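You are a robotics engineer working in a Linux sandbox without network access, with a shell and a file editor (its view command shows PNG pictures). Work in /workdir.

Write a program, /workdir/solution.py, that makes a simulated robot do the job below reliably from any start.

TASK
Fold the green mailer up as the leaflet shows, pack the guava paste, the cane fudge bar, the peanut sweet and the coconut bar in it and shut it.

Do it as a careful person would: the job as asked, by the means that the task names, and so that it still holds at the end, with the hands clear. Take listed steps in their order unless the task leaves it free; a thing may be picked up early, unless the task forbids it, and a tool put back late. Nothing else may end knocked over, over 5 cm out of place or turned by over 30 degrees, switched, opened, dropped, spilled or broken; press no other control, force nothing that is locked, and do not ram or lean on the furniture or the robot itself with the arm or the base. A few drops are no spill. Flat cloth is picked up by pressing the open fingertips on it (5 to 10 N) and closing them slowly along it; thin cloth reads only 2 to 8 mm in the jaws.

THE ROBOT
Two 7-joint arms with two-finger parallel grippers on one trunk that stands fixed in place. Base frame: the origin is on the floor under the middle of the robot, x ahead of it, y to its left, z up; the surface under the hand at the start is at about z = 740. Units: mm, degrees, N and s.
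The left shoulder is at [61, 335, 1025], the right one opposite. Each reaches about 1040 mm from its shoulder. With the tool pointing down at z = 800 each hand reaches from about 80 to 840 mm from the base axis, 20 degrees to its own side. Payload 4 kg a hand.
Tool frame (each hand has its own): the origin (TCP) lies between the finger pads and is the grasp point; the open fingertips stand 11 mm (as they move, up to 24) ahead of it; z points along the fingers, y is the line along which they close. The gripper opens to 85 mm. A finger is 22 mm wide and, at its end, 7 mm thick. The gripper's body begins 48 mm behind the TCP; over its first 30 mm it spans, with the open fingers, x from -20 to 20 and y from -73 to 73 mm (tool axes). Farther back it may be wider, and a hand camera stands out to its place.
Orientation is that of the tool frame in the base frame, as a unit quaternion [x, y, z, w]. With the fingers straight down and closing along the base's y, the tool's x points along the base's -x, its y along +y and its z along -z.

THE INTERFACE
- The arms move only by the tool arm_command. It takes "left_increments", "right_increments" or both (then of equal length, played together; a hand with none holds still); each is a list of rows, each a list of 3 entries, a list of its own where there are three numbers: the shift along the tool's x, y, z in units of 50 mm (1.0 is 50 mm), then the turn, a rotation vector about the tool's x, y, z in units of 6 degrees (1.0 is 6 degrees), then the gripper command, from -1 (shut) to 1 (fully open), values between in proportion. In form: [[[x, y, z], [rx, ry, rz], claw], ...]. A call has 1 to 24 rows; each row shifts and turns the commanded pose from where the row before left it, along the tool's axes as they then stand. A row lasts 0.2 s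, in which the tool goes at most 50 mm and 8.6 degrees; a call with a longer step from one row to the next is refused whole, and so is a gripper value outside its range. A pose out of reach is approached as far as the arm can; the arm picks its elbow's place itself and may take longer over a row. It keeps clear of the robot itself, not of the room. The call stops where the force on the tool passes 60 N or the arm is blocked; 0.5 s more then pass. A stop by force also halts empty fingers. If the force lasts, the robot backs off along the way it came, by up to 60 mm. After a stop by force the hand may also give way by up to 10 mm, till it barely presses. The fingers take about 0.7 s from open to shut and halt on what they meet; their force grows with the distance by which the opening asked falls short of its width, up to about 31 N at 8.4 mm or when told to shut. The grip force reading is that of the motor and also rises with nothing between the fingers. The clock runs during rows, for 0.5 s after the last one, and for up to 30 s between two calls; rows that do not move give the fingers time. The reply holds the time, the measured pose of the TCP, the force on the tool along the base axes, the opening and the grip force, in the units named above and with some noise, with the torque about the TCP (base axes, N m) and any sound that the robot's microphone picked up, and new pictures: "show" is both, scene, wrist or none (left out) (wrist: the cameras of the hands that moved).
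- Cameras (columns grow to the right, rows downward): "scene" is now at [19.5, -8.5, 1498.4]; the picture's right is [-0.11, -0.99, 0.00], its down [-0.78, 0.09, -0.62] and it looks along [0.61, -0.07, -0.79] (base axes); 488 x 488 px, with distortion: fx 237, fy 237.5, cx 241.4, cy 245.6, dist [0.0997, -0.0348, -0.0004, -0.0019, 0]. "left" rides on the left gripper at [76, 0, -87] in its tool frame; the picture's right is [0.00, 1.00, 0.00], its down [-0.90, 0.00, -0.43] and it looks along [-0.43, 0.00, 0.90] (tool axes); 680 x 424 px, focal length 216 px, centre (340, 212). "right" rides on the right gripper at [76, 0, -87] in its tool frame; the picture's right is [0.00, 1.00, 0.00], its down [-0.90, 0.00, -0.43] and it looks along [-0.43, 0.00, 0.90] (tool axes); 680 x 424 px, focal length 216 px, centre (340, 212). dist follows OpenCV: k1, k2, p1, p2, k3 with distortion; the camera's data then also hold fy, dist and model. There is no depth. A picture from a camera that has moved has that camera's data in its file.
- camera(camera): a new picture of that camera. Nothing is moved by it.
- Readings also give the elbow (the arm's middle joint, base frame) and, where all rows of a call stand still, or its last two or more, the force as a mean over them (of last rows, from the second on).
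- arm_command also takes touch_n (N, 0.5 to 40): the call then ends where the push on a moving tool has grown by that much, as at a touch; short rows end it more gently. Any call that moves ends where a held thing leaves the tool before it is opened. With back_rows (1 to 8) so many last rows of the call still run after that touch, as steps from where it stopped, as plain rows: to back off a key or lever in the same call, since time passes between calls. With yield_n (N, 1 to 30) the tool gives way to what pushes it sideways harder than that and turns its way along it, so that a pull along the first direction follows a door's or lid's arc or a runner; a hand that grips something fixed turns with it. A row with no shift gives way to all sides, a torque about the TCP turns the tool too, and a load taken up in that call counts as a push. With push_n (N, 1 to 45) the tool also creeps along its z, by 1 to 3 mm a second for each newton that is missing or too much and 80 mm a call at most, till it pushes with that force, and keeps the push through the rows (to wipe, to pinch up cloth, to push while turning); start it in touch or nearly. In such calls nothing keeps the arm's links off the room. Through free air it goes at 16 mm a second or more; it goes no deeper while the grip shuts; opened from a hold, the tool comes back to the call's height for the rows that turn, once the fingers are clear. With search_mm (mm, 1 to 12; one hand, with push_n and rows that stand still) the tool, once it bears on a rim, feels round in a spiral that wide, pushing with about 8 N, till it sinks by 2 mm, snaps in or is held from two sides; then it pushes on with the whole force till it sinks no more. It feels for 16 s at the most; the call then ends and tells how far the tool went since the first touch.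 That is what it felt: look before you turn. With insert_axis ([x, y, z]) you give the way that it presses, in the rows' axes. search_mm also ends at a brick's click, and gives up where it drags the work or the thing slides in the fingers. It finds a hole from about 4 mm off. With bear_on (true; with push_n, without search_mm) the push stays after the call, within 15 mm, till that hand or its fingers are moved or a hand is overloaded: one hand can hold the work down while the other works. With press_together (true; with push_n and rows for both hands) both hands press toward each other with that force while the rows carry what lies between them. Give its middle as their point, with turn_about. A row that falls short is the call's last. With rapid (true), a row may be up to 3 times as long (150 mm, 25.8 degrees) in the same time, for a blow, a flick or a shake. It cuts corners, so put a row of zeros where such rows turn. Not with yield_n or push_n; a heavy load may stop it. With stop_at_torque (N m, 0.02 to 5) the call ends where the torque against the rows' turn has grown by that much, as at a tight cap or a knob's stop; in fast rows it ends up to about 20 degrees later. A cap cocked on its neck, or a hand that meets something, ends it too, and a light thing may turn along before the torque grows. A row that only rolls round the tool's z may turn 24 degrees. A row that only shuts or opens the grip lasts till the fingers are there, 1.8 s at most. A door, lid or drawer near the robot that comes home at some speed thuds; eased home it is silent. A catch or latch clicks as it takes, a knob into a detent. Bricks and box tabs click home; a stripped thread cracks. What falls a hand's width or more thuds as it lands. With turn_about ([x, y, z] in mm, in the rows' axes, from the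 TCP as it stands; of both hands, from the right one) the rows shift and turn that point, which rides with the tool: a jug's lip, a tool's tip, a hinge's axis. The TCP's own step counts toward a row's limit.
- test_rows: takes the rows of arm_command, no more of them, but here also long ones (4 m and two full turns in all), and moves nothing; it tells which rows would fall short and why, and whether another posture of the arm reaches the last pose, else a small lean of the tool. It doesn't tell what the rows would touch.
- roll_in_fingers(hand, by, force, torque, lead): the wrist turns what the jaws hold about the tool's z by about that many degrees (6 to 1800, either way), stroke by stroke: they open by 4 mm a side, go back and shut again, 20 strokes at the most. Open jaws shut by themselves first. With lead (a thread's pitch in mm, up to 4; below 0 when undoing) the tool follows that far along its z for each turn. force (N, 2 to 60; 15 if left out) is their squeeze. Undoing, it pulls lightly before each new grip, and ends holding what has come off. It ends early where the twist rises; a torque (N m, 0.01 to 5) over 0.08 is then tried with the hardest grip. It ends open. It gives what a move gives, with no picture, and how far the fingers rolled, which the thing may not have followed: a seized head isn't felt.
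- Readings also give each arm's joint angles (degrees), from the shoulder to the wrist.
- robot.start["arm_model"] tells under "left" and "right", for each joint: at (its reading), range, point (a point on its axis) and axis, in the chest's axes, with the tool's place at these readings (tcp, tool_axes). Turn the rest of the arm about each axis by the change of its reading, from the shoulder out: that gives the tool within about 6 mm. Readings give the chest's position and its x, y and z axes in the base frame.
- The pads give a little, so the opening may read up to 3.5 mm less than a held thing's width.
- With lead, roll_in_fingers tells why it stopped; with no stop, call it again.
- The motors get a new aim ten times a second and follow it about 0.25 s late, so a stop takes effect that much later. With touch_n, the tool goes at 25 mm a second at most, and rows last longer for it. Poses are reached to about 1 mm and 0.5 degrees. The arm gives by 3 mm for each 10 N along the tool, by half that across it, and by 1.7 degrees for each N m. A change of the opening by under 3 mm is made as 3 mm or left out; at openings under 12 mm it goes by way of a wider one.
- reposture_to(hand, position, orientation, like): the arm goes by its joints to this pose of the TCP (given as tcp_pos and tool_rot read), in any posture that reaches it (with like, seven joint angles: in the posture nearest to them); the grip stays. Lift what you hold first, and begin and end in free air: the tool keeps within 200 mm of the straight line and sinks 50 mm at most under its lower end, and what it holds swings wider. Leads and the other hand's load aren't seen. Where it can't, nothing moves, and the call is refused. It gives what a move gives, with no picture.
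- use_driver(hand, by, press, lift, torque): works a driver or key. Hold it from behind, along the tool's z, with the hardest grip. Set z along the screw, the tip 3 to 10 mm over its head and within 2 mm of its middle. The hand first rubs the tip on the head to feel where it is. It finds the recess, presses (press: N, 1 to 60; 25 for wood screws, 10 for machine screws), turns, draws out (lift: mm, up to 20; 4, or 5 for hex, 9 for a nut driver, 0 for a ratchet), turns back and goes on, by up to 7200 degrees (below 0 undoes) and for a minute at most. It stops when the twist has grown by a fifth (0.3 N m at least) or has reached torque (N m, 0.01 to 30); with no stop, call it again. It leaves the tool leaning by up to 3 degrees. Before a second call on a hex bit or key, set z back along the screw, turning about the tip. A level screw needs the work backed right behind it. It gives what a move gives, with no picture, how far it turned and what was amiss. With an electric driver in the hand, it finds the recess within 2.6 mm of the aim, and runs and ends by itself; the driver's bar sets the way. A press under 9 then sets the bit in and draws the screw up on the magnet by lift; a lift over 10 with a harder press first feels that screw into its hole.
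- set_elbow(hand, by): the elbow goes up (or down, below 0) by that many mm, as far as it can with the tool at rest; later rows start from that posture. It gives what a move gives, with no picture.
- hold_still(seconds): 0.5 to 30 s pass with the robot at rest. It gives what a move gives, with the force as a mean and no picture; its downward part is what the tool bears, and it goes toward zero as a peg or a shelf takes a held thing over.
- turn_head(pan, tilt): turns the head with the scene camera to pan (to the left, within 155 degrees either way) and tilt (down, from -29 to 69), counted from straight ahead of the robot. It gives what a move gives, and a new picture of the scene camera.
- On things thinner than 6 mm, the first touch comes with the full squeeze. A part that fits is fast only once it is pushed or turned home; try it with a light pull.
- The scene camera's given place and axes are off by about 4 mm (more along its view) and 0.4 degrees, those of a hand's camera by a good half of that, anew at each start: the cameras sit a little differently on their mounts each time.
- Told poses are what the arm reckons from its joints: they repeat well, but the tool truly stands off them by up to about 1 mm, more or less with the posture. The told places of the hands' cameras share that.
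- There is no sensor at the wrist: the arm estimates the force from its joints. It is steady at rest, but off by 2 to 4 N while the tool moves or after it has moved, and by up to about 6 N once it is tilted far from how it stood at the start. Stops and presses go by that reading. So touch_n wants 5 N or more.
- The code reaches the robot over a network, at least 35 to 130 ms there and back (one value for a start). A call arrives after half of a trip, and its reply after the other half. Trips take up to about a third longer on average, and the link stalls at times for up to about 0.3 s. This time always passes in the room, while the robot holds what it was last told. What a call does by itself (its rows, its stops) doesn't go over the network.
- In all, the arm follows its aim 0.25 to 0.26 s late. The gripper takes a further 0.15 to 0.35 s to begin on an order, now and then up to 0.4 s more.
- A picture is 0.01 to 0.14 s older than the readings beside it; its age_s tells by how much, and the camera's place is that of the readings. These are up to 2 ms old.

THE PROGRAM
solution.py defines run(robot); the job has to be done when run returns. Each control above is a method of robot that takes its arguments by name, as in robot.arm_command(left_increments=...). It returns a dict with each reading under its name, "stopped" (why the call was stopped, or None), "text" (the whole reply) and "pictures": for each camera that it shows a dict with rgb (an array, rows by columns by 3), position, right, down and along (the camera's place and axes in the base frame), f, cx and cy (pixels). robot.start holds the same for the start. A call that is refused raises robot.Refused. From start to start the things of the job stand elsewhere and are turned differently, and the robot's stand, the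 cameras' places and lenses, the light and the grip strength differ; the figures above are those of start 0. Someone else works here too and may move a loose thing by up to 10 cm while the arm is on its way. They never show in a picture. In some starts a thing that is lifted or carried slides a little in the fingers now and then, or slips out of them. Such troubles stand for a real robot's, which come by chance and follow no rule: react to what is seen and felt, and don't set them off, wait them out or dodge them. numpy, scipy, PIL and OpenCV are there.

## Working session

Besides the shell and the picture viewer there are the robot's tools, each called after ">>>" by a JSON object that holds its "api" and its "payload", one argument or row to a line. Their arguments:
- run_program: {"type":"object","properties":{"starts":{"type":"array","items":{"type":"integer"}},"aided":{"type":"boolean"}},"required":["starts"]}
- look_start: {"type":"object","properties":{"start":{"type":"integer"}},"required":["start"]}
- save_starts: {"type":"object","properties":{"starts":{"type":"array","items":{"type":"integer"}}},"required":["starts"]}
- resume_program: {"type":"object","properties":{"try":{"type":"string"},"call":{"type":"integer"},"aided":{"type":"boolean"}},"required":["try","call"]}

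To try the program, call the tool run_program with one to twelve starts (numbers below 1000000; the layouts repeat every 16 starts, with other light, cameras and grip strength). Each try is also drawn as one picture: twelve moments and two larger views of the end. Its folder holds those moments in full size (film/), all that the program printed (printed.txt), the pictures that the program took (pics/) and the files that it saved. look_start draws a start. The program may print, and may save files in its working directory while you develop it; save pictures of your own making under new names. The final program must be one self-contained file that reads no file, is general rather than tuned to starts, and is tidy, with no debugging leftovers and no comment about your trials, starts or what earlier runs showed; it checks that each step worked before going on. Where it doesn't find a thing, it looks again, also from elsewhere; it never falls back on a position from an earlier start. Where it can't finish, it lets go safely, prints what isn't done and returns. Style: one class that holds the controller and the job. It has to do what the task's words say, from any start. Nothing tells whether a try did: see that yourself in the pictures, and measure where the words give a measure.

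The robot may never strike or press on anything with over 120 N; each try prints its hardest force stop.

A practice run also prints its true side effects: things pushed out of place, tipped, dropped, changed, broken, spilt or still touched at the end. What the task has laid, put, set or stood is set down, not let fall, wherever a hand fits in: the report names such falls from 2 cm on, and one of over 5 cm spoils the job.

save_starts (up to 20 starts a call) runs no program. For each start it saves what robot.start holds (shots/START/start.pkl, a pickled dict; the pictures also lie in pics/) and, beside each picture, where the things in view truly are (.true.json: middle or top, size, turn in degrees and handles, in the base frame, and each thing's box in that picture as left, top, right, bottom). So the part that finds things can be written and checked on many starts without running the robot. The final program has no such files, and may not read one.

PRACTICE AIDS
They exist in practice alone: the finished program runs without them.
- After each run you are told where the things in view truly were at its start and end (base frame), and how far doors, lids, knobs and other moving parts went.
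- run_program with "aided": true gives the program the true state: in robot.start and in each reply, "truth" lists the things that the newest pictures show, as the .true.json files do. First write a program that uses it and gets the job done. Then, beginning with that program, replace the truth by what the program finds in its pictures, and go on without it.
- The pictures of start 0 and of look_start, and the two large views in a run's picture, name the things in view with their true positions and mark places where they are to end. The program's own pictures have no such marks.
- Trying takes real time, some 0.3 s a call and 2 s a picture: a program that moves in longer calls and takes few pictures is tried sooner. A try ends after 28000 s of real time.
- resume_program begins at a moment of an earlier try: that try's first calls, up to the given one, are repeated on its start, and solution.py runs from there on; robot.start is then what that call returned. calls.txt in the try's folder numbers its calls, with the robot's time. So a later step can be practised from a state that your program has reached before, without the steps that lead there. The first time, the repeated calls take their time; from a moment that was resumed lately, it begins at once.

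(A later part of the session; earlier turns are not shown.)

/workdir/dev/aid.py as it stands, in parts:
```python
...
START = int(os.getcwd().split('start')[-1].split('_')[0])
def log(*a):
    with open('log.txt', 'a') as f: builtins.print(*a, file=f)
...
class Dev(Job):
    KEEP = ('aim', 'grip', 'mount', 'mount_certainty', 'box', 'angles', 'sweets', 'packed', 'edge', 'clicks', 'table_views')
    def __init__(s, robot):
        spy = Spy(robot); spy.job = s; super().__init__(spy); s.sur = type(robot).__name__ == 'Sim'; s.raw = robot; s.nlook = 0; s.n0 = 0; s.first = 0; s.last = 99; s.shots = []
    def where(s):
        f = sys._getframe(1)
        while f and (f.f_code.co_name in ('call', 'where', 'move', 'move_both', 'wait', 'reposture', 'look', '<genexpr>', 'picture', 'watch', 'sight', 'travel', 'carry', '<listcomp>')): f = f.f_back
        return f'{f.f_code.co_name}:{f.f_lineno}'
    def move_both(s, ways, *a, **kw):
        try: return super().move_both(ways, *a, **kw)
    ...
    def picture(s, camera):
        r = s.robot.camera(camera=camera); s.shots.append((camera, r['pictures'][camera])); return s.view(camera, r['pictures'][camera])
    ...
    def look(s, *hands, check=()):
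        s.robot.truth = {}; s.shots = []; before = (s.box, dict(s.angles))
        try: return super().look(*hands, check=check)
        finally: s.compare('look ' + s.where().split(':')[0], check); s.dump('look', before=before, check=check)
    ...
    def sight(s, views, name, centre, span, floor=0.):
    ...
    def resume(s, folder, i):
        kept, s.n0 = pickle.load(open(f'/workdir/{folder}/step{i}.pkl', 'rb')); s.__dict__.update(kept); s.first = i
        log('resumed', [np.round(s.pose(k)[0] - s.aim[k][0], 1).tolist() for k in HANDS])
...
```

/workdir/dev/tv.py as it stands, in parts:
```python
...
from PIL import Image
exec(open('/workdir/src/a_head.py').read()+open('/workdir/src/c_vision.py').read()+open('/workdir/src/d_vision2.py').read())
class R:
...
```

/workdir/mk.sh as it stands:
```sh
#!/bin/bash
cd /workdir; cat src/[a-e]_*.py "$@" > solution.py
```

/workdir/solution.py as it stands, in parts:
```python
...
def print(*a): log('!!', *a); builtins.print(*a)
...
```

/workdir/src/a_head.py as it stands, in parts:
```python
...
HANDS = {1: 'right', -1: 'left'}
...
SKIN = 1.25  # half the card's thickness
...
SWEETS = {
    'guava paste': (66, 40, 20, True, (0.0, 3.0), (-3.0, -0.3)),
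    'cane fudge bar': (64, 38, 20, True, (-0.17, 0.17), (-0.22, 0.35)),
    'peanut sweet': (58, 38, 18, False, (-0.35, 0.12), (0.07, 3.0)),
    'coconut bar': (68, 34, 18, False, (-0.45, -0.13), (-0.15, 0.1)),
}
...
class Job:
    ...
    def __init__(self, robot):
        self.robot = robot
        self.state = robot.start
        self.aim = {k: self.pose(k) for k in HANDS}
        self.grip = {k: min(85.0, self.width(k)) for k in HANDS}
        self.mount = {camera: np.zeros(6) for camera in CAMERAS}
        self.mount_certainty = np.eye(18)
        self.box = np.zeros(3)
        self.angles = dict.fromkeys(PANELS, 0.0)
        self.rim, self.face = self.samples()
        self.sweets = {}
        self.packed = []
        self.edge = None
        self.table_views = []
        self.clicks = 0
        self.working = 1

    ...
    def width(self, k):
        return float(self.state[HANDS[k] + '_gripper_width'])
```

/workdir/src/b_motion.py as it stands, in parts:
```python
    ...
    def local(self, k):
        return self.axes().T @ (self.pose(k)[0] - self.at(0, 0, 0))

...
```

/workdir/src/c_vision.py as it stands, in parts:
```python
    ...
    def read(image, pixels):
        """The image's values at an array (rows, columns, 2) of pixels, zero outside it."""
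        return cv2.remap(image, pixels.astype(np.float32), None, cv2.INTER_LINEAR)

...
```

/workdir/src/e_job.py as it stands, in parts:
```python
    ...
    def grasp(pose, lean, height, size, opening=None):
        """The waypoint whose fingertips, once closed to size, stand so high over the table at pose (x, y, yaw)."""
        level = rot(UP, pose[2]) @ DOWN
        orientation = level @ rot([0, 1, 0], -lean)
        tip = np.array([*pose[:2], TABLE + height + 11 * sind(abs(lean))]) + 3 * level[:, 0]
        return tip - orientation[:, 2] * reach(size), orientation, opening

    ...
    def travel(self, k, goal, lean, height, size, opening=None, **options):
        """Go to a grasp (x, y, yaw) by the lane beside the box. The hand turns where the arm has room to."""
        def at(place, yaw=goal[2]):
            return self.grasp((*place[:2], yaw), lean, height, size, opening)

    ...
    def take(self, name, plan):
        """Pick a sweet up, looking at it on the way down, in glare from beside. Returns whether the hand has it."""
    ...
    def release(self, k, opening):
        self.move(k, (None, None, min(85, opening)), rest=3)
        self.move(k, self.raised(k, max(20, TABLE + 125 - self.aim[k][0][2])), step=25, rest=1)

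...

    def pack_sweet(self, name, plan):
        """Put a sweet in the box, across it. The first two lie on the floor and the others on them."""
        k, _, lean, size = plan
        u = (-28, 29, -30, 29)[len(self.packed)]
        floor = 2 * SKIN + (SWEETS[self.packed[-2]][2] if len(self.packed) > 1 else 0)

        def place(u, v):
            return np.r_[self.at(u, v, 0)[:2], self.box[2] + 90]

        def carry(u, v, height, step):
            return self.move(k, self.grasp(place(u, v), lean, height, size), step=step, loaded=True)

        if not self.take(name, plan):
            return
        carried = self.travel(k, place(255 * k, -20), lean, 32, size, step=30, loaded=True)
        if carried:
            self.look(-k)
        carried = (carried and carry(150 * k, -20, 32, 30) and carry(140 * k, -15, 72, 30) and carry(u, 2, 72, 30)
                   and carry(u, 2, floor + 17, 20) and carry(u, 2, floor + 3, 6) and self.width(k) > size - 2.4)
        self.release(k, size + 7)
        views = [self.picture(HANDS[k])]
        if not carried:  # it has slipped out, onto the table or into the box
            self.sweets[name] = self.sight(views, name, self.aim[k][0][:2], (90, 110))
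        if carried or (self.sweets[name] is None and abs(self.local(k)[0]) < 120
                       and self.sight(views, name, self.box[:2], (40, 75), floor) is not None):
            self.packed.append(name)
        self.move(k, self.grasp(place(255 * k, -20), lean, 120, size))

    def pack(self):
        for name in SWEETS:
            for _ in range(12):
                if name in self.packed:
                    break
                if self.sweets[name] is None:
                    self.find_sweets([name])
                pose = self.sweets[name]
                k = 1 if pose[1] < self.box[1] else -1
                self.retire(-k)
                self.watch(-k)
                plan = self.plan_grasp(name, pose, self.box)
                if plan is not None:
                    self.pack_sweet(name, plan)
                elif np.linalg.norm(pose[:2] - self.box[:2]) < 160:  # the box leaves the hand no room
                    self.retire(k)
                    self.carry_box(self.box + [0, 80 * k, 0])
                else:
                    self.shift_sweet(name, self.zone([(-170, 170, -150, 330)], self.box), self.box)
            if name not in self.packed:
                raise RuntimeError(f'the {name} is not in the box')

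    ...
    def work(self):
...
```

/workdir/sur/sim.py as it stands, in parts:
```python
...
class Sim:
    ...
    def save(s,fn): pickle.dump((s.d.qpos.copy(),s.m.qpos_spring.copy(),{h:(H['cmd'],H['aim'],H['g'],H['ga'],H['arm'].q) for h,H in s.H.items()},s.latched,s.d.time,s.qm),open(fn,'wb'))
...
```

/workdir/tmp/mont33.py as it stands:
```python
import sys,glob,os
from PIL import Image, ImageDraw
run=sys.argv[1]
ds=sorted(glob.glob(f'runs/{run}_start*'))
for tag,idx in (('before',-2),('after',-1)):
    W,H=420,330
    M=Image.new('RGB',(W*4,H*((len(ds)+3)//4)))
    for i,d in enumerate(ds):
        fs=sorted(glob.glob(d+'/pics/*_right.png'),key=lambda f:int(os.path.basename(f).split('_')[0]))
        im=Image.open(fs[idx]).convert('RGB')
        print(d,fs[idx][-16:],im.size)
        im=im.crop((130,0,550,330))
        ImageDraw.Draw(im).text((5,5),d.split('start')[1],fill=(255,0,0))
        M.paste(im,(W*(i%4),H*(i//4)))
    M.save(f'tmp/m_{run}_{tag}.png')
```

>>> {"api": "resume_program", "payload": {
  "try": "043_start134",
  "call": 421,
  "aided": true
}}

```text
start 134: the program ran to its end; ended at 845 s after 147 calls; force stops 0; side effects: none; picture: runs/046_start134/film.png
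truly, at the start (base frame, mm): green mailer middle [649.0, -67.0, 741.0], turned 57.0 degrees; guava paste middle [517.0, 295.0, 750.0], turned 157.0 degrees; green mailer inside top [646.0, -64.0, 743.0], turned 57.0 degrees; cane fudge bar middle [653.0, 260.0, 750.0], turned 170.0 degrees; peanut sweet middle [700.0, -321.0, 749.0], turned -152.0 degrees; coconut bar middle [478.0, -285.0, 749.0], turned 4.0 degrees; green mailer left inner wall middle [548.0, -223.0, 741.0], turned to 0.0 degrees (shut 90.0, open 0.0); green mailer left wall top middle [565.0, -197.0, 741.0], turned to 0.0 degrees (shut 90.0, open 0.0); green mailer left outer wall middle [582.0, -169.0, 741.0], turned to -0.0 degrees (shut 90.0, open 0.0); green mailer left front ear middle [656.0, -206.0, 741.0], turned to -0.0 degrees (shut 90.0, open 0.0); green mailer left back ear middle [519.0, -118.0, 741.0], turned to 0.0 degrees (shut 90.0, open 0.0); green mailer right lid wing middle [566.0, 110.0, 741.0], turned to 0.0 degrees (shut 90.0, open 0.0); green mailer tuck flap middle [446.0, 65.0, 741.0], turned to -0.0 degrees (shut 90.0, open 0.0); green mailer front wall middle [718.0, -111.0, 741.0], turned to 0.0 degrees (shut 90.0, open 0.0); green mailer lid middle [511.0, 23.0, 741.0], turned to -0.0 degrees (shut 90.0, open 0.0); green mailer left lid wing middle [454.0, -63.0, 741.0], turned to 0.0 degrees (shut 90.0, open 0.0)
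truly, at the end (base frame, mm): green mailer right wall top middle [595.0, -90.0, 799.0], turned to 93.8 degrees (shut 90.0, open 0.0); green mailer left wall top middle [590.0, 90.0, 800.0], turned to 85.6 degrees (shut 90.0, open 0.0); green mailer right outer wall middle [595.0, -93.0, 771.0], turned to 89.5 degrees (shut 90.0, open 0.0); green mailer left outer wall middle [590.0, 94.0, 771.0], turned to 89.5 degrees (shut 90.0, open 0.0); green mailer right lid wing middle [596.0, -82.0, 776.0], turned to 88.9 degrees (shut 90.0, open 0.0); green mailer left lid wing middle [591.0, 83.0, 776.0], turned to 88.9 degrees (shut 90.0, open 0.0); green mailer left inner wall middle [590.0, 87.0, 772.0], turned to 93.7 degrees (shut 90.0, open 0.0); green mailer right inner wall middle [595.0, -86.0, 771.0], turned to 85.5 degrees (shut 90.0, open 0.0); green mailer lid middle [593.0, 0.0, 797.0], turned to 91.4 degrees (shut 90.0, open 0.0); green mailer back wall middle [646.0, 2.0, 771.0], turned to 91.1 degrees (shut 90.0, open 0.0); green mailer front wall middle [538.0, -2.0, 770.0], turned to 89.3 degrees (shut 90.0, open 0.0); green mailer tuck flap middle [541.0, -1.0, 769.0], turned to 88.1 degrees (shut 90.0, open 0.0); leaflet middle [953.0, -98.0, 873.0], turned -92.0 degrees; clothes brush middle [560.0, -620.0, 755.0], turned -82.0 degrees
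truly, parts that move: green mailer left inner wall turns from 90 (shut) to 0 (open) degrees: 0 at the start, 0 to 108.6 on the way, 93.7 at the end; green mailer left wall top turns from 90 (shut) to 0 (open) degrees: 0 at the start, 0 to 96.2 on the way, 85.6 at the end; green mailer left outer wall turns from 90 (shut) to 0 (open) degrees: -0 at the start, -0 to 90.6 on the way, 89.5 at the end; green mailer left front ear turns from 90 (shut) to 0 (open) degrees: -0 at the start, -24.5 to 171.8 on the way, 89.5 at the end; green mailer left back ear turns from 90 (shut) to 0 (open) degrees: 0 at the start, -27.8 to 168.9 on the way, 89.5 at the end; green mailer right lid wing turns from 90 (shut) to 0 (open) degrees: 0 at the start, 0 to 92.7 on the way, 88.9 at the end; green mailer tuck flap turns from 90 (shut) to 0 (open) degrees: -0 at the start, -0.3 to 113.3 on the way, 88.1 at the end; green mailer front wall turns from 90 (shut) to 0 (open) degrees: 0 at the start, -2.8 to 145.1 on the way, 89.3 at the end
The mailer is folded, packed and shut.
```

```bash
cd /workdir; cut -c1-130 runs/046_start134/log.txt | sed -n 1,92p | grep -v '^\[[a-z_]*:[0-9]*\] [0-9.]*$'; ls runs/046_start134/pics | grep png | tr '\n' ' '
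```

```text
== step 11 packing the sweets call 0 t=590.2
  sight#0 peanu 0.93  582,-138,-0 err 1.4,-0.7,-0 z749
  look pack#0 593.0,1.1,-90.2 err 1.0,0.1,-0.2 lid=4/0 gw 0.82,0.074
  look carry_box#1 592.7,0.8,-90.4 err 0.7,-0.2,-0.4 gw 0.83,0.075
[pinch_wall:1177] 621.3 L w=9.5/42N
[pinch_wall:1180] 622.0 L e=1,0,4 F=-1,-0,6 w=9.5/42N
[move_box:1184] 624.6 L w=9.5/42N
[move_box:1186] 626.3 L w=9.5/42N
  look carry_box#2 592.8,80.0,-90.5 err -0.2,-0.0,-0.5 gw 0.83,0.078
  look pack#3 593.2,80.6,-90.3 err 0.2,0.6,-0.3 gw 0.82,0.079
  sight#4 peanu 0.85  581,-138,-0 err -0.3,-0.7,-0 z749
  sight#5 peanu 0.80  580,-138,0 err -0.7,-1.0,0 z749
[take:737] 667.2 R w=38.0/20N
[take:738] 668.6 R w=38.0/20N
[pack_sweet:792] 670.0 R w=38.0/20N
  look pack_sweet#6 593.1,80.6,-90.4 err 0.1,0.6,-0.4 gw 0.82,0.077
[pack_sweet:795] 671.8 R w=38.0/21N
[pack_sweet:795] 672.7 R w=38.0/20N
[pack_sweet:795] 674.6 R w=38.0/20N
[pack_sweet:796] 675.6 R w=38.0/20N
[pack_sweet:796] 676.7 R w=38.0/21N
  look pack#7 593.0,80.4,-90.4 err 0.0,0.4,-0.4 gw 0.82,0.071
  sight#8 cocon 0.93  476,-285,4 err -1.7,-0.2,-0 z749
  sight#9 cocon 0.88  476,-285,4 err -1.9,-0.3,-0 z749
[take:737] 695.2 R w=34.0/20N
[take:738] 696.5 R w=34.0/20N
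[pack_sweet:792] 698.5 R w=34.0/20N
  look pack_sweet#10 593.1,80.5,-90.3 err 0.1,0.5,-0.3 gw 0.82,0.071
[pack_sweet:795] 700.0 R w=34.0/20N
[pack_sweet:795] 701.0 R w=34.0/20N
[pack_sweet:795] 702.5 R w=34.0/20N
[pack_sweet:796] 703.4 R w=34.0/20N
[pack_sweet:796] 704.6 R w=34.0/21N
== step 12 shutting the lid call 86 t=709.5
  look shut#11 592.8,79.9,-90.6 err -0.2,-0.1,-0.6 Rwin=11/8 Lwin=4/-0 gw 0.80,0.065
  look carry_box#12 592.8,79.8,-90.6 err -0.2,-0.2,-0.6 gw 0.81,0.065
[pinch_wall:1177] 717.4 L w=9.5/42N
[pinch_wall:1180] 718.2 L e=0,0,4 F=-1,-3,9 w=9.5/41N
[move_box:1184] 720.1 L w=9.5/42N
[move_box:1186] 721.6 L w=9.5/42N
  look carry_box#13 590.1,-0.7,-90.1 err 0.1,0.3,-0.1 gw 0.82,0.067
[fold_wings:1272] 751.6 R w=2.8/36N L w=2.8/36N
[fold_wings:1277] 755.5 R w=3.2/36N L w=3.2/36N
[fold_wings:1279] 759.9 R e=-1,1,0 F=-6,1,1 w=3.2/37N L w=3.2/37N
467_scene.png 468_left.png 469_right.png 472_scene.png 473_left.png 474_right.png 479_scene.png 480_left.png 484_scene.png 485_right.png 486_left.png 500_scene.png 501_right.png 502_left.png 506_scene.png 507_left.png 510_right.png 512_right.png 517_scene.png 518_left.png 526_right.png 531_scene.png 532_left.png 535_right.png 537_right.png 542_scene.png 543_left.png 551_right.png 554_scene.png 555_right.png 556_left.png 558_scene.png 559_right.png 560_left.png 573_scene.png 574_right.png 575_left.png 612_scene.png 613_right.png 614_left.png 
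```

```bash
cd /workdir && python3 - <<'E'
p='src/e_job.py'; s=open(p).read()
old=s[s.index("    def pack_sweet(self, name, plan):"):s.index("    def pack(self):")]
s=s.replace(old,'''    def pack_sweet(self, name, plan):
        """Put a sweet in the box, across it, on the lower of the two piles."""
        k, _, lean, size = plan
        side = min(self.piles, key=self.piles.get)
        u, floor = 29 * side, self.piles[side]

        def place(u, v):
            return np.r_[self.at(u, v, 0)[:2], self.box[2] + 90]

        def carry(u, v, height, step):
            return self.move(k, self.grasp(place(u, v), lean, height, size), step=step, loaded=True)

        if not self.take(name, plan):
            return
        carried = self.travel(k, place(255 * k, -20), lean, 32, size, step=30, loaded=True)
        if carried:
            self.look(-k)
        carried = (carried and carry(150 * k, -20, 32, 30) and carry(140 * k, -15, 72, 30) and carry(u, 2, 72, 30)
                   and carry(u, 2, floor + 17, 20) and carry(u, 2, floor + 3, 6) and self.width(k) > size - 2.4)
        self.release(k, size + 7)
        views, side = [self.picture(HANDS[k])], 1 if self.local(k)[0] > 0 else -1
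        if not carried:  # it has slipped out, onto the table or into the box
            self.sweets[name] = self.sight(views, name, self.aim[k][0][:2], (90, 110))
        if carried or (self.sweets[name] is None and abs(self.local(k)[0]) < 120
                       and self.sight(views, name, self.box[:2], (40, 75), self.piles[side]) is not None):
            self.packed.append(name)
            self.piles[side] += SWEETS[name][2]
        self.move(k, self.grasp(place(255 * k, -20), lean, 120, size))

''')
open(p,'w').write(s)
p='src/a_head.py'; s=open(p).read()
s=s.replace("        self.packed = []\n","        self.packed = []\n        self.piles = dict.fromkeys((-1, 1), 2 * SKIN)\n")
open(p,'w').write(s)
E
sed -i "s/'sweets', 'packed', 'edge'/'sweets', 'packed', 'piles', 'edge'/" dev/aid.py
grep -n 'step 11' runs/042_start125/log.txt; ls runs/042_start125/step1*.pkl
cat > tmp/p.py <<'E'
def plan(j):
    j.resume('runs/042_start125', 11)
    move, done = j.move, set()
    def faulty(k, *way, **o):
        f = sys._getframe(1)
        if f.f_code.co_name == 'carry':
            L = f.f_locals; name = sys._getframe(2).f_locals['name']
            if name not in done:
                if name == 'guava paste' and L['height'] == 72:   # leave it right beside the left wall
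                    done.add(name); move(k, j.grasp(L['place'](-128, -15), L['lean'], 32, L['size']), loaded=True); move(k, (None, None, L['size'] + 7), rest=3); return False
                if name == 'peanut sweet' and L['height'] == 72 and abs(L['u']) < 40:   # let it go over the right pile
                    done.add(name); move(k, j.grasp(L['place'](33, -3), L['lean'], 72, L['size']), loaded=True); move(k, (None, None, L['size'] + 7), rest=3); return False
        return move(k, *way, **o)
    j.move = faulty
    j.work()
E
./mk.sh dev/aid.py tmp/p.py
```

```text
193:== step 11 packing the sweets call 219 t=381.4ls: cannot access 'runs/042_start125/step1*.pkl': No such file or directory
```

```bash
cd /workdir && ls -la runs/042_start125 | head -20; ls runs/042_start125 | wc -l; ls -la runs/046_start134 | head -30; df -h /workdir | tail -1; du -sh runs
```

```text
total 112348
drwxr-xr-x   2 agent agent     4096 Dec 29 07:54 .
drwxr-xr-x 130 agent agent     4096 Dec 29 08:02 ..
-rw-r--r--   1 agent agent     8015 Jan  1  1970 calls.txt
-rw-r--r--   1 agent agent  1368741 Jan  1  1970 film.png
-rw-r--r--   1 agent agent    59300 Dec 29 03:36 joints.txt
-rw-r--r--   1 agent agent    10758 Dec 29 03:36 log.txt
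-rw-r--r--   1 agent agent  4896303 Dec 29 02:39 look00.pkl
-rw-r--r--   1 agent agent  2449982 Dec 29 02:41 look01.pkl
-rw-r--r--   1 agent agent   869514 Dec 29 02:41 look02.pkl
-rw-r--r--   1 agent agent   869514 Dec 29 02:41 look03.pkl
-rw-r--r--   1 agent agent  2449982 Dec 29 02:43 look04.pkl
-rw-r--r--   1 agent agent  2449984 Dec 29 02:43 look05.pkl
-rw-r--r--   1 agent agent  2449984 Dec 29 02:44 look06.pkl
-rw-r--r--   1 agent agent  2449980 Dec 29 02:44 look07.pkl
-rw-r--r--   1 agent agent  2449984 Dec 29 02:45 look08.pkl
-rw-r--r--   1 agent agent  2449984 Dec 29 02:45 look09.pkl
-rw-r--r--   1 agent agent  2449984 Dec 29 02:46 look10.pkl
-rw-r--r--   1 agent agent  2449980 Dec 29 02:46 look11.pkl
-rw-r--r--   1 agent agent  2449987 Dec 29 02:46 look12.pkl
52
total 103404
drwxr-xr-x   4 agent agent     4096 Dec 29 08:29 .
drwxr-xr-x 130 agent agent     4096 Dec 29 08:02 ..
-rw-r--r--   1 agent agent    12574 Jan  1  1970 calls.txt
drwxr-xr-x   2 agent agent     4096 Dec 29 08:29 film
-rw-r--r--   1 agent agent  1352849 Jan  1  1970 film.png
-rw-r--r--   1 agent agent    23677 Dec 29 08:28 joints.txt
-rw-r--r--   1 agent agent     3749 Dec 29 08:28 log.txt
-rw-r--r--   1 agent agent  1584580 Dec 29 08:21 look00.pkl
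-rw-r--r--   1 agent agent  2450308 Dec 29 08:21 look01.pkl
-rw-r--r--   1 agent agent  2450035 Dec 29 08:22 look02.pkl
-rw-r--r--   1 agent agent  1584705 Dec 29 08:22 look03.pkl
-rw-r--r--   1 agent agent   869870 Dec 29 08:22 look04.pkl
-rw-r--r--   1 agent agent   869870 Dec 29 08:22 look05.pkl
-rw-r--r--   1 agent agent  1584705 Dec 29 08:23 look06.pkl
-rw-r--r--   1 agent agent  1584709 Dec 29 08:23 look07.pkl
-rw-r--r--   1 agent agent   870460 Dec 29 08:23 look08.pkl
-rw-r--r--   1 agent agent   870503 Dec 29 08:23 look09.pkl
-rw-r--r--   1 agent agent  1584709 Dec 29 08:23 look10.pkl
-rw-r--r--   1 agent agent  2450346 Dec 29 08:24 look11.pkl
-rw-r--r--   1 agent agent  2450035 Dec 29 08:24 look12.pkl
-rw-r--r--   1 agent agent  2450069 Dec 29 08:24 look13.pkl
-rw-r--r--   1 agent agent  2451354 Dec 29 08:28 look14.pkl
drwxr-xr-x   2 agent agent     4096 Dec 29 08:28 pics
-rw-r--r--   1 agent agent       39 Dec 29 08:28 printed.txt
-rw-r--r--   1 agent agent    81725 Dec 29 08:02 solution.py
-rw-r--r--   1 agent agent 39116948 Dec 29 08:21 step11.pkl
-rw-r--r--   1 agent agent 39116952 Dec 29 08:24 step12.pkl
/dev/vda        252G   16G   66G  19% /
7.5G	runs
```

```bash
cd /workdir && cat > tmp/p.py <<'E'
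def plan(j):
    move, done = j.move, set()
    F = {125: {'guava paste': (-126, -15, 32), 'peanut sweet': (33, -3, 72)},
         132: {'cane fudge bar': (-32, -3, 72), 'coconut bar': (166, -20, 32)}}[START]
    def faulty(k, *way, **o):
        f = sys._getframe(1)
        if f.f_code.co_name == 'carry':
            L = f.f_locals; name = sys._getframe(2).f_locals['name']
            if name in F and name not in done and L['height'] == 72 and (abs(L['u']) < 40) == (F[name][2] == 72):
                done.add(name); u, v, h = F[name]; log('   FORCED DROP', name, F[name])
                move(k, j.grasp(L['place'](u, v), L['lean'], h, L['size']), loaded=True); move(k, (None, None, L['size'] + 7), rest=3); return False
        return move(k, *way, **o)
    j.move = faulty
    j.work()
E
./mk.sh dev/aid.py tmp/p.py
```

```text
(no output)
```

>>> {"api": "run_program", "payload": {
  "starts": [125,132],
  "aided": true
}}

```text
start 125: the program ran to its end; ended at 755 s after 459 calls; force stops 0; side effects: peanut sweet was let fall 5 cm into its place; picture: runs/047_start125/film.png
truly, at the start (base frame, mm): green mailer middle [543.0, -45.0, 741.0], turned -76.0 degrees; guava paste middle [697.0, 325.0, 750.0], turned 16.0 degrees; green mailer inside top [546.0, -44.0, 743.0], turned -76.0 degrees; cane fudge bar middle [565.0, 278.0, 750.0], turned 42.0 degrees; peanut sweet middle [735.0, -254.0, 749.0], turned 109.0 degrees; coconut bar middle [631.0, -357.0, 749.0], turned 172.0 degrees; green mailer right front ear middle [491.0, -175.0, 741.0], turned to -0.0 degrees (shut 90.0, open 0.0); green mailer left inner wall middle [498.0, 136.0, 741.0], turned to 0.0 degrees (shut 90.0, open 0.0); green mailer right inner wall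 middle [587.0, -226.0, 741.0], turned to 0.0 degrees (shut 90.0, open 0.0); green mailer right wall top middle [580.0, -195.0, 741.0], turned to 0.0 degrees (shut 90.0, open 0.0); green mailer left wall top middle [505.0, 106.0, 741.0], turned to 0.0 degrees (shut 90.0, open 0.0); green mailer right outer wall middle [572.0, -164.0, 741.0], turned to -0.0 degrees (shut 90.0, open 0.0); green mailer left outer wall middle [513.0, 74.0, 741.0], turned to -0.0 degrees (shut 90.0, open 0.0); green mailer left back ear middle [594.0, 85.0, 741.0], turned to 0.0 degrees (shut 90.0, open 0.0); green mailer left front ear middle [436.0, 46.0, 741.0], turned to -0.0 degrees (shut 90.0, open 0.0); green mailer front wall middle [462.0, -65.0, 741.0], turned to 0.0 degrees (shut 90.0, open 0.0)
truly, at the end (base frame, mm): green mailer left wall top middle [588.0, 90.0, 800.0], turned to 87.6 degrees (shut 90.0, open 0.0); green mailer right wall top middle [593.0, -90.0, 799.0], turned to 93.6 degrees (shut 90.0, open 0.0); green mailer left outer wall middle [588.0, 93.0, 771.0], turned to 89.5 degrees (shut 90.0, open 0.0); green mailer right outer wall middle [593.0, -94.0, 771.0], turned to 89.5 degrees (shut 90.0, open 0.0); green mailer left lid wing middle [589.0, 82.0, 776.0], turned to 88.9 degrees (shut 90.0, open 0.0); green mailer right lid wing middle [594.0, -83.0, 776.0], turned to 88.9 degrees (shut 90.0, open 0.0); green mailer left inner wall middle [588.0, 86.0, 771.0], turned to 91.7 degrees (shut 90.0, open 0.0); green mailer right inner wall middle [593.0, -87.0, 771.0], turned to 85.7 degrees (shut 90.0, open 0.0); green mailer lid middle [591.0, 0.0, 797.0], turned to 91.5 degrees (shut 90.0, open 0.0); green mailer back wall middle [644.0, 1.0, 771.0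], turned to 91.1 degrees (shut 90.0, open 0.0); green mailer front wall middle [537.0, -2.0, 770.0], turned to 89.3 degrees (shut 90.0, open 0.0); green mailer tuck flap middle [540.0, -2.0, 769.0], turned to 88.1 degrees (shut 90.0, open 0.0); clothes brush middle [560.0, -620.0, 755.0], turned -82.0 degrees; leaflet middle [952.0, -51.0, 873.0], turned -86.0 degrees
truly, parts that move: green mailer right front ear turns from 90 (shut) to 0 (open) degrees: -0 at the start, -23.5 to 172 on the way, 89.5 at the end; green mailer left inner wall turns from 90 (shut) to 0 (open) degrees: 0 at the start, 0 to 108.8 on the way, 91.7 at the end; green mailer right inner wall turns from 90 (shut) to 0 (open) degrees: 0 at the start, 0 to 107.6 on the way, 85.7 at the end; green mailer right wall top turns from 90 (shut) to 0 (open) degrees: 0 at the start, 0 to 99 on the way, 93.6 at the end; green mailer left wall top turns from 90 (shut) to 0 (open) degrees: 0 at the start, 0 to 97.6 on the way, 87.6 at the end; green mailer right outer wall turns from 90 (shut) to 0 (open) degrees: -0 at the start, -0 to 90.5 on the way, 89.5 at the end; green mailer left outer wall turns from 90 (shut) to 0 (open) degrees: -0 at the start, -0 to 90.6 on the way, 89.5 at the end; green mailer left back ear turns from 90 (shut) to 0 (open) degrees: 0 at the start, -27.9 to 169.7 on the way, 89.5 at the end
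The mailer is folded, packed and shut.

start 132: the program ran to its end; ended at 689 s after 393 calls; force stops 0; side effects: cane fudge bar was let fall 4 cm into its place; picture: runs/047_start132/film.png
truly, at the start (base frame, mm): green mailer middle [541.0, -27.0, 741.0], turned -94.0 degrees; guava paste middle [527.0, 384.0, 750.0], turned -169.0 degrees; green mailer inside top [545.0, -27.0, 743.0], turned -94.0 degrees; cane fudge bar middle [697.0, 335.0, 750.0], turned 157.0 degrees; peanut sweet middle [769.0, -223.0, 749.0], turned -179.0 degrees; coconut bar middle [585.0, -348.0, 749.0], turned 168.0 degrees; green mailer left inner wall middle [553.0, 159.0, 741.0], turned to 0.0 degrees (shut 90.0, open 0.0); green mailer left wall top middle [551.0, 127.0, 741.0], turned to 0.0 degrees (shut 90.0, open 0.0); green mailer right inner wall middle [528.0, -213.0, 741.0], turned to 0.0 degrees (shut 90.0, open 0.0); green mailer left front ear middle [467.0, 92.0, 741.0], turned to -0.0 degrees (shut 90.0, open 0.0); green mailer left outer wall middle [549.0, 95.0, 741.0], turned to -0.0 degrees (shut 90.0, open 0.0); green mailer right wall top middle [530.0, -182.0, 741.0], turned to 0.0 degrees (shut 90.0, open 0.0); green mailer right outer wall middle [532.0, -149.0, 741.0], turned to -0.0 degrees (shut 90.0, open 0.0); green mailer right front ear middle [452.0, -135.0, 741.0], turned to -0.0 degrees (shut 90.0, open 0.0); green mailer left back ear middle [630.0, 81.0, 741.0], turned to 0.0 degrees (shut 90.0, open 0.0); green mailer right back ear middle [615.0, -146.0, 741.0], turned to 0.0 degrees (shut 90.0, open 0.0)
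truly, at the end (base frame, mm): green mailer right wall top middle [598.0, -90.0, 799.0], turned to 93.4 degrees (shut 90.0, open 0.0); green mailer left wall top middle [592.0, 91.0, 800.0], turned to 88.6 degrees (shut 90.0, open 0.0); green mailer right outer wall middle [598.0, -93.0, 771.0], turned to 89.5 degrees (shut 90.0, open 0.0); green mailer right lid wing middle [598.0, -82.0, 776.0], turned to 88.9 degrees (shut 90.0, open 0.0); green mailer left outer wall middle [591.0, 94.0, 771.0], turned to 89.5 degrees (shut 90.0, open 0.0); green mailer right inner wall middle [598.0, -86.0, 771.0], turned to 85.9 degrees (shut 90.0, open 0.0); green mailer left lid wing middle [593.0, 83.0, 776.0], turned to 88.9 degrees (shut 90.0, open 0.0); green mailer left inner wall middle [592.0, 87.0, 771.0], turned to 90.7 degrees (shut 90.0, open 0.0); green mailer lid middle [595.0, 0.0, 797.0], turned to 91.5 degrees (shut 90.0, open 0.0); green mailer back wall middle [648.0, 2.0, 771.0], turned to 91.0 degrees (shut 90.0, open 0.0); green mailer front wall middle [540.0, -1.0, 770.0], turned to 89.3 degrees (shut 90.0, open 0.0); green mailer tuck flap middle [543.0, -1.0, 769.0], turned to 88.0 degrees (shut 90.0, open 0.0); clothes brush middle [560.0, -620.0, 755.0], turned -82.0 degrees
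truly, parts that move: green mailer left inner wall turns from 90 (shut) to 0 (open) degrees: 0 at the start, 0 to 109.4 on the way, 90.7 at the end; green mailer left wall top turns from 90 (shut) to 0 (open) degrees: 0 at the start, 0 to 96.1 on the way, 88.6 at the end; green mailer right inner wall turns from 90 (shut) to 0 (open) degrees: 0 at the start, 0 to 108.5 on the way, 85.9 at the end; green mailer left front ear turns from 90 (shut) to 0 (open) degrees: -0 at the start, -24.7 to 170.5 on the way, 89.5 at the end; green mailer left outer wall turns from 90 (shut) to 0 (open) degrees: -0 at the start, -0 to 90.5 on the way, 89.5 at the end; green mailer right wall top turns from 90 (shut) to 0 (open) degrees: 0 at the start, 0 to 99.1 on the way, 93.4 at the end; green mailer right outer wall turns from 90 (shut) to 0 (open) degrees: -0 at the start, -0 to 90.4 on the way, 89.5 at the end; green mailer right front ear turns from 90 (shut) to 0 (open) degrees: -0 at the start, -24.7 to 172 on the way, 89.5 at the end
The mailer is folded, packed and shut.
```

```bash
cd /workdir && ./mk.sh; for s in 125 132; do echo == $s; sed -n '/step 11/,/step 12/p' runs/047_start$s/log.txt | cut -c1-120 | grep -E 'FORCED|sight|e=|carry_box#|>>|!!|shift'; done; python3 tmp/mont33.py 047 >/dev/null; python3 -c "
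from PIL import Image
im=Image.open('tmp/m_047_before.png'); im.crop((0,0,840,330)).save('tmp/m.png')"
```

```text
== 125
  sight#24 guava 0.78  697,325,16 err 0.4,0.2,-0 z750
  sight#25 guava 0.75  697,325,16 err 0.3,0.0,-0 z750
   FORCED DROP guava paste (-126, -15, 32)
  sight#27 guava 0.68  576,125,0 err -0.2,-0.3,0 z750
  look carry_box#29 592.1,-8.6,-89.0 err 0.1,-0.6,0.0 gw 0.95,0.002
[faulty:1516] 437.4 L e=1,0,4 F=-0,-3,4 w=9.5/40N
  look carry_box#30 592.0,-90.4,-89.1 err -0.0,-0.4,-0.1 gw 0.92,0.003
  sight#32 guava 0.73  576,124,-0 err 0.1,-0.6,-0 z750
  sight#33 guava 0.70  576,125,-0 err -0.3,-0.4,-0 z750
  sight#36 cane  0.79  561,300,42 err 0.2,-0.8,-0 z750
  sight#37 cane  0.79  561,300,42 err 0.3,-1.1,-0 z750
  sight#40 peanu 0.91  735,-256,109 err 0.3,-1.7,0 z749
  sight#41 peanu 0.84  736,-256,109 err 0.6,-2.1,-0 z749
  sight#43 peanu 0.86  731,-349,109 err 0.4,-0.6,0 z749
  sight#44 peanu 0.78  731,-349,110 err 0.2,-1.2,1 z749
   FORCED DROP peanut sweet (33, -3, 72)
  sight#46 peanu 0.00 NONE 
  sight#47 peanu 0.87  586,-124,3 err -1.3,-0.3,0 z772
  sight#49 cocon 0.91  631,-357,172 err 0.4,-0.4,-0 z749
  sight#50 cocon 0.89  631,-358,172 err 0.4,-0.6,-0 z749
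== 132
  sight#21 guava 0.81  527,384,191 err 0.2,-0.1,0 z750
  sight#22 guava 0.78  527,384,191 err -0.2,-0.5,-0 z750
  sight#25 cane  0.77  651,341,158 err -1.2,1.1,1 z750
  sight#26 cane  0.74  651,341,157 err -1.1,0.9,0 z750
   FORCED DROP cane fudge bar (-32, -3, 72)
  sight#28 cane  0.10 NONE 499,56,-0 err -89.5,26.1,-1 z773
  sight#29 cane  0.76  588,31,1 err 0.5,1.0,-0 z773
  sight#31 peanu 0.92  769,-222,1 err 0.0,0.6,0 z749
  sight#32 peanu 0.89  769,-222,1 err 0.0,0.8,0 z749
  sight#35 cocon 0.96  584,-347,168 err -0.8,1.1,0 z749
  sight#36 cocon 0.94  584,-347,168 err -0.9,1.0,0 z749
   FORCED DROP coconut bar (166, -20, 32)
  sight#38 cocon 0.95  572,-166,1 err -0.9,0.6,1 z749
  sight#40 cocon 0.95  573,-166,0 err -0.1,1.3,0 z749
  sight#41 cocon 0.92  573,-165,1 err 0.2,1.7,1 z749
  sight#43 cocon 0.95  620,-250,1 err -0.1,0.7,1 z749
  sight#44 cocon 0.93  619,-250,1 err -0.5,0.8,1 z749
```

View /workdir/tmp/m.png

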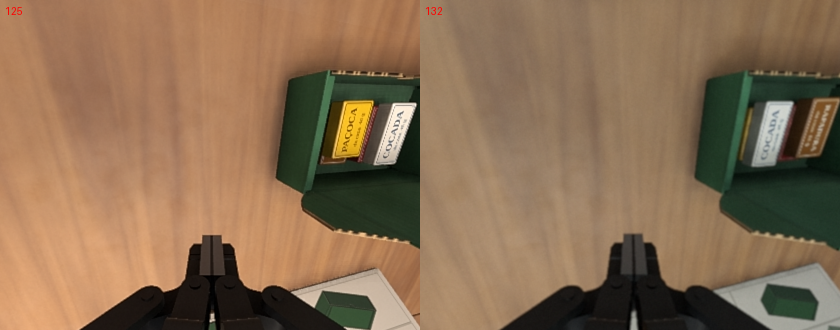

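```bash
cd /workdir && ./mk.sh && awk 'length>120' src/*.py solution.py | head; python3 -c "import solution; print('ok')"; wc -l solution.py; grep -n "truth\|pickle\|open(" solution.py | head
```

```text
ok
1410 solution.py
```

>>> {"api": "run_program", "payload": {
  "starts": [144,145,146,147,148,149,150,151,152,153,154,155]
}}

```text
start 144: the program ran to its end; ended at 683 s after 431 calls; force stops 0; side effects: none; picture: runs/048_start144/film.png
truly, at the start (base frame, mm): green mailer middle [631.0, -127.0, 741.0], turned 7.0 degrees; guava paste middle [753.0, 183.0, 750.0], turned -165.0 degrees; green mailer inside top [630.0, -123.0, 743.0], turned 7.0 degrees; cane fudge bar middle [512.0, 288.0, 750.0], turned -14.0 degrees; peanut sweet middle [563.0, -464.0, 749.0], turned 140.0 degrees; coconut bar middle [684.0, -409.0, 749.0], turned 142.0 degrees; green mailer left front ear middle [529.0, -223.0, 741.0], turned to -0.0 degrees (shut 90.0, open 0.0); green mailer tuck flap middle [599.0, 113.0, 741.0], turned to -0.0 degrees (shut 90.0, open 0.0); green mailer left lid wing middle [507.0, 23.0, 741.0], turned to 0.0 degrees (shut 90.0, open 0.0); green mailer lid middle [610.0, 36.0, 741.0], turned to -0.0 degrees (shut 90.0, open 0.0); green mailer front wall middle [642.0, -209.0, 741.0], turned to 0.0 degrees (shut 90.0, open 0.0); green mailer left wall top middle [477.0, -147.0, 741.0], turned to 0.0 degrees (shut 90.0, open 0.0); green mailer left outer wall middle [510.0, -143.0, 741.0], turned to -0.0 degrees (shut 90.0, open 0.0); green mailer left inner wall middle [446.0, -151.0, 741.0], turned to 0.0 degrees (shut 90.0, open 0.0); green mailer left back ear middle [508.0, -61.0, 741.0], turned to 0.0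 degrees (shut 90.0, open 0.0); green mailer back wall middle [620.0, -45.0, 741.0], turned to -0.0 degrees (shut 90.0, open 0.0)
truly, at the end (base frame, mm): green mailer left wall top middle [592.0, 91.0, 800.0], turned to 84.9 degrees (shut 90.0, open 0.0); green mailer right wall top middle [596.0, -89.0, 799.0], turned to 93.6 degrees (shut 90.0, open 0.0); green mailer left outer wall middle [592.0, 95.0, 771.0], turned to 89.5 degrees (shut 90.0, open 0.0); green mailer right outer wall middle [596.0, -92.0, 771.0], turned to 89.5 degrees (shut 90.0, open 0.0); green mailer left lid wing middle [593.0, 83.0, 776.0], turned to 88.9 degrees (shut 90.0, open 0.0); green mailer right lid wing middle [597.0, -81.0, 776.0], turned to 88.9 degrees (shut 90.0, open 0.0); green mailer left inner wall middle [592.0, 87.0, 772.0], turned to 94.4 degrees (shut 90.0, open 0.0); green mailer right inner wall middle [596.0, -85.0, 771.0], turned to 85.6 degrees (shut 90.0, open 0.0); green mailer lid middle [595.0, 1.0, 797.0], turned to 91.5 degrees (shut 90.0, open 0.0); green mailer back wall middle [648.0, 2.0, 771.0], turned to 91.0 degrees (shut 90.0, open 0.0); green mailer front wall middle [540.0, 0.0, 770.0], turned to 89.3 degrees (shut 90.0, open 0.0); green mailer tuck flap middle [543.0, 0.0, 769.0], turned to 88.0 degrees (shut 90.0, open 0.0); leaflet middle [959.0, -110.0, 873.0], turned -90.0 degrees
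truly, parts that move: green mailer left front ear turns from 90 (shut) to 0 (open) degrees: -0 at the start, -25.5 to 170.8 on the way, 89.5 at the end; green mailer tuck flap turns from 90 (shut) to 0 (open) degrees: -0 at the start, -0 to 110.8 on the way, 88 at the end; green mailer left lid wing turns from 90 (shut) to 0 (open) degrees: 0 at the start, -0.4 to 92.9 on the way, 88.9 at the end; green mailer lid turns from 90 (shut) to 0 (open) degrees: -0 at the start, -10.2 to 91.5 on the way, 91.5 at the end; green mailer front wall turns from 90 (shut) to 0 (open) degrees: 0 at the start, -2.9 to 145.4 on the way, 89.3 at the end; green mailer left wall top turns from 90 (shut) to 0 (open) degrees: 0 at the start, 0 to 94.5 on the way, 84.9 at the end; green mailer left outer wall turns from 90 (shut) to 0 (open) degrees: -0 at the start, -0 to 90.5 on the way, 89.5 at the end; green mailer left inner wall turns from 90 (shut) to 0 (open) degrees: 0 at the start, 0 to 108.8 on the way, 94.4 at the end
The mailer is folded, packed and shut.

start 145: the program ran to its end; ended at 681 s after 373 calls; force stops 0; side effects: none; picture: runs/048_start145/film.png
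truly, at the start (base frame, mm): green mailer middle [523.0, 14.0, 741.0], turned -86.0 degrees; guava paste middle [560.0, 278.0, 750.0], turned 100.0 degrees; green mailer inside top [527.0, 14.0, 743.0], turned -86.0 degrees; cane fudge bar middle [724.0, 351.0, 750.0], turned 107.0 degrees; peanut sweet middle [515.0, -383.0, 749.0], turned 11.0 degrees; coconut bar middle [612.0, -312.0, 749.0], turned -70.0 degrees; green mailer right inner wall middle [537.0, -172.0, 741.0], turned to 0.0 degrees (shut 90.0, open 0.0); green mailer right wall top middle [535.0, -141.0, 741.0], turned to 0.0 degrees (shut 90.0, open 0.0); green mailer right outer wall middle [532.0, -108.0, 741.0], turned to -0.0 degrees (shut 90.0, open 0.0); green mailer right front ear middle [450.0, -106.0, 741.0], turned to -0.0 degrees (shut 90.0, open 0.0); green mailer left front ear middle [433.0, 121.0, 741.0], turned to -0.0 degrees (shut 90.0, open 0.0); green mailer left wall top middle [511.0, 168.0, 741.0], turned to 0.0 degrees (shut 90.0, open 0.0); green mailer left inner wall middle [509.0, 200.0, 741.0], turned to 0.0 degrees (shut 90.0, open 0.0); green mailer left outer wall middle [514.0, 136.0, 741.0], turned to -0.0 degrees (shut 90.0, open 0.0); green mailer right back ear middle [613.0, -93.0, 741.0], turned to 0.0 degrees (shut 90.0, open 0.0); green mailer front wall middle [440.0, 8.0, 741.0], turned to 0.0 degrees (shut 90.0, open 0.0)
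truly, at the end (base frame, mm): green mailer left wall top middle [591.0, 86.0, 799.0], turned to 92.9 degrees (shut 90.0, open 0.0); green mailer right wall top middle [598.0, -94.0, 799.0], turned to 91.7 degrees (shut 90.0, open 0.0); green mailer left outer wall middle [590.0, 90.0, 771.0], turned to 89.5 degrees (shut 90.0, open 0.0); green mailer left lid wing middle [592.0, 79.0, 776.0], turned to 88.9 degrees (shut 90.0, open 0.0); green mailer right outer wall middle [598.0, -97.0, 771.0], turned to 89.5 degrees (shut 90.0, open 0.0); green mailer left inner wall middle [591.0, 82.0, 771.0], turned to 86.4 degrees (shut 90.0, open 0.0); green mailer right lid wing middle [598.0, -86.0, 776.0], turned to 88.9 degrees (shut 90.0, open 0.0); green mailer right inner wall middle [598.0, -90.0, 771.0], turned to 87.6 degrees (shut 90.0, open 0.0); green mailer lid middle [595.0, -4.0, 797.0], turned to 91.5 degrees (shut 90.0, open 0.0); green mailer back wall middle [648.0, -2.0, 771.0], turned to 91.1 degrees (shut 90.0, open 0.0); green mailer front wall middle [540.0, -6.0, 770.0], turned to 89.3 degrees (shut 90.0, open 0.0); green mailer tuck flap middle [543.0, -6.0, 769.0], turned to 88.1 degrees (shut 90.0, open 0.0); clothes brush middle [560.0, -620.0, 755.0], turned -82.0 degrees
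truly, parts that move: green mailer right inner wall turns from 90 (shut) to 0 (open) degrees: 0 at the start, 0 to 107.2 on the way, 87.6 at the end; green mailer right wall top turns from 90 (shut) to 0 (open) degrees: 0 at the start, 0 to 99.1 on the way, 91.7 at the end; green mailer right outer wall turns from 90 (shut) to 0 (open) degrees: -0 at the start, -0 to 90.4 on the way, 89.5 at the end; green mailer right front ear turns from 90 (shut) to 0 (open) degrees: -0 at the start, -24.1 to 171.3 on the way, 89.5 at the end; green mailer left front ear turns from 90 (shut) to 0 (open) degrees: -0 at the start, -24.1 to 171.8 on the way, 89.5 at the end; green mailer left wall top turns from 90 (shut) to 0 (open) degrees: 0 at the start, 0 to 97.6 on the way, 92.9 at the end; green mailer left inner wall turns from 90 (shut) to 0 (open) degrees: 0 at the start, 0 to 108.7 on the way, 86.4 at the end; green mailer left outer wall turns from 90 (shut) to 0 (open) degrees: -0 at the start, -0 to 90.6 on the way, 89.5 at the end
The mailer is folded, packed and shut.

start 146: the program ran to its end; ended at 680 s after 406 calls; force stops 0; side effects: none; picture: runs/048_start146/film.png
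truly, at the start (base frame, mm): green mailer middle [568.0, 10.0, 741.0], turned -103.0 degrees; guava paste middle [513.0, 286.0, 750.0], turned 119.0 degrees; green mailer inside top [572.0, 9.0, 743.0], turned -103.0 degrees; cane fudge bar middle [716.0, 413.0, 750.0], turned -156.0 degrees; peanut sweet middle [746.0, -202.0, 749.0], turned -146.0 degrees; coconut bar middle [655.0, -416.0, 749.0], turned -84.0 degrees; green mailer left front ear middle [515.0, 139.0, 741.0], turned to -0.0 degrees (shut 90.0, open 0.0); green mailer right inner wall middle [526.0, -172.0, 741.0], turned to 0.0 degrees (shut 90.0, open 0.0); green mailer right wall top middle [533.0, -141.0, 741.0], turned to 0.0 degrees (shut 90.0, open 0.0); green mailer front wall middle [488.0, 29.0, 741.0], turned to 0.0 degrees (shut 90.0, open 0.0); green mailer right outer wall middle [541.0, -109.0, 741.0], turned to -0.0 degrees (shut 90.0, open 0.0); green mailer left outer wall middle [596.0, 130.0, 741.0], turned to -0.0 degrees (shut 90.0, open 0.0); green mailer left wall top middle [603.0, 161.0, 741.0], turned to 0.0 degrees (shut 90.0, open 0.0); green mailer right front ear middle [463.0, -82.0, 741.0], turned to -0.0 degrees (shut 90.0, open 0.0); green mailer left inner wall middle [611.0, 192.0, 741.0], turned to 0.0 degrees (shut 90.0, open 0.0); green mailer right back ear middle [622.0, -119.0, 741.0], turned to 0.0 degrees (shut 90.0, open 0.0)
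truly, at the end (base frame, mm): green mailer right wall top middle [596.0, -91.0, 799.0], turned to 90.5 degrees (shut 90.0, open 0.0); green mailer left wall top middle [591.0, 89.0, 800.0], turned to 88.2 degrees (shut 90.0, open 0.0); green mailer right outer wall middle [596.0, -95.0, 771.0], turned to 89.5 degrees (shut 90.0, open 0.0); green mailer left outer wall middle [591.0, 92.0, 771.0], turned to 89.5 degrees (shut 90.0, open 0.0); green mailer right lid wing middle [597.0, -84.0, 776.0], turned to 88.9 degrees (shut 90.0, open 0.0); green mailer left lid wing middle [592.0, 81.0, 776.0], turned to 88.9 degrees (shut 90.0, open 0.0); green mailer right inner wall middle [596.0, -88.0, 771.0], turned to 88.8 degrees (shut 90.0, open 0.0); green mailer left inner wall middle [591.0, 85.0, 771.0], turned to 91.1 degrees (shut 90.0, open 0.0); green mailer lid middle [594.0, -1.0, 797.0], turned to 91.5 degrees (shut 90.0, open 0.0); green mailer back wall middle [647.0, 0.0, 771.0], turned to 91.0 degrees (shut 90.0, open 0.0); green mailer front wall middle [539.0, -3.0, 770.0], turned to 89.3 degrees (shut 90.0, open 0.0); green mailer tuck flap middle [543.0, -3.0, 769.0], turned to 88.0 degrees (shut 90.0, open 0.0); clothes brush middle [560.0, -620.0, 755.0], turned -82.0 degrees
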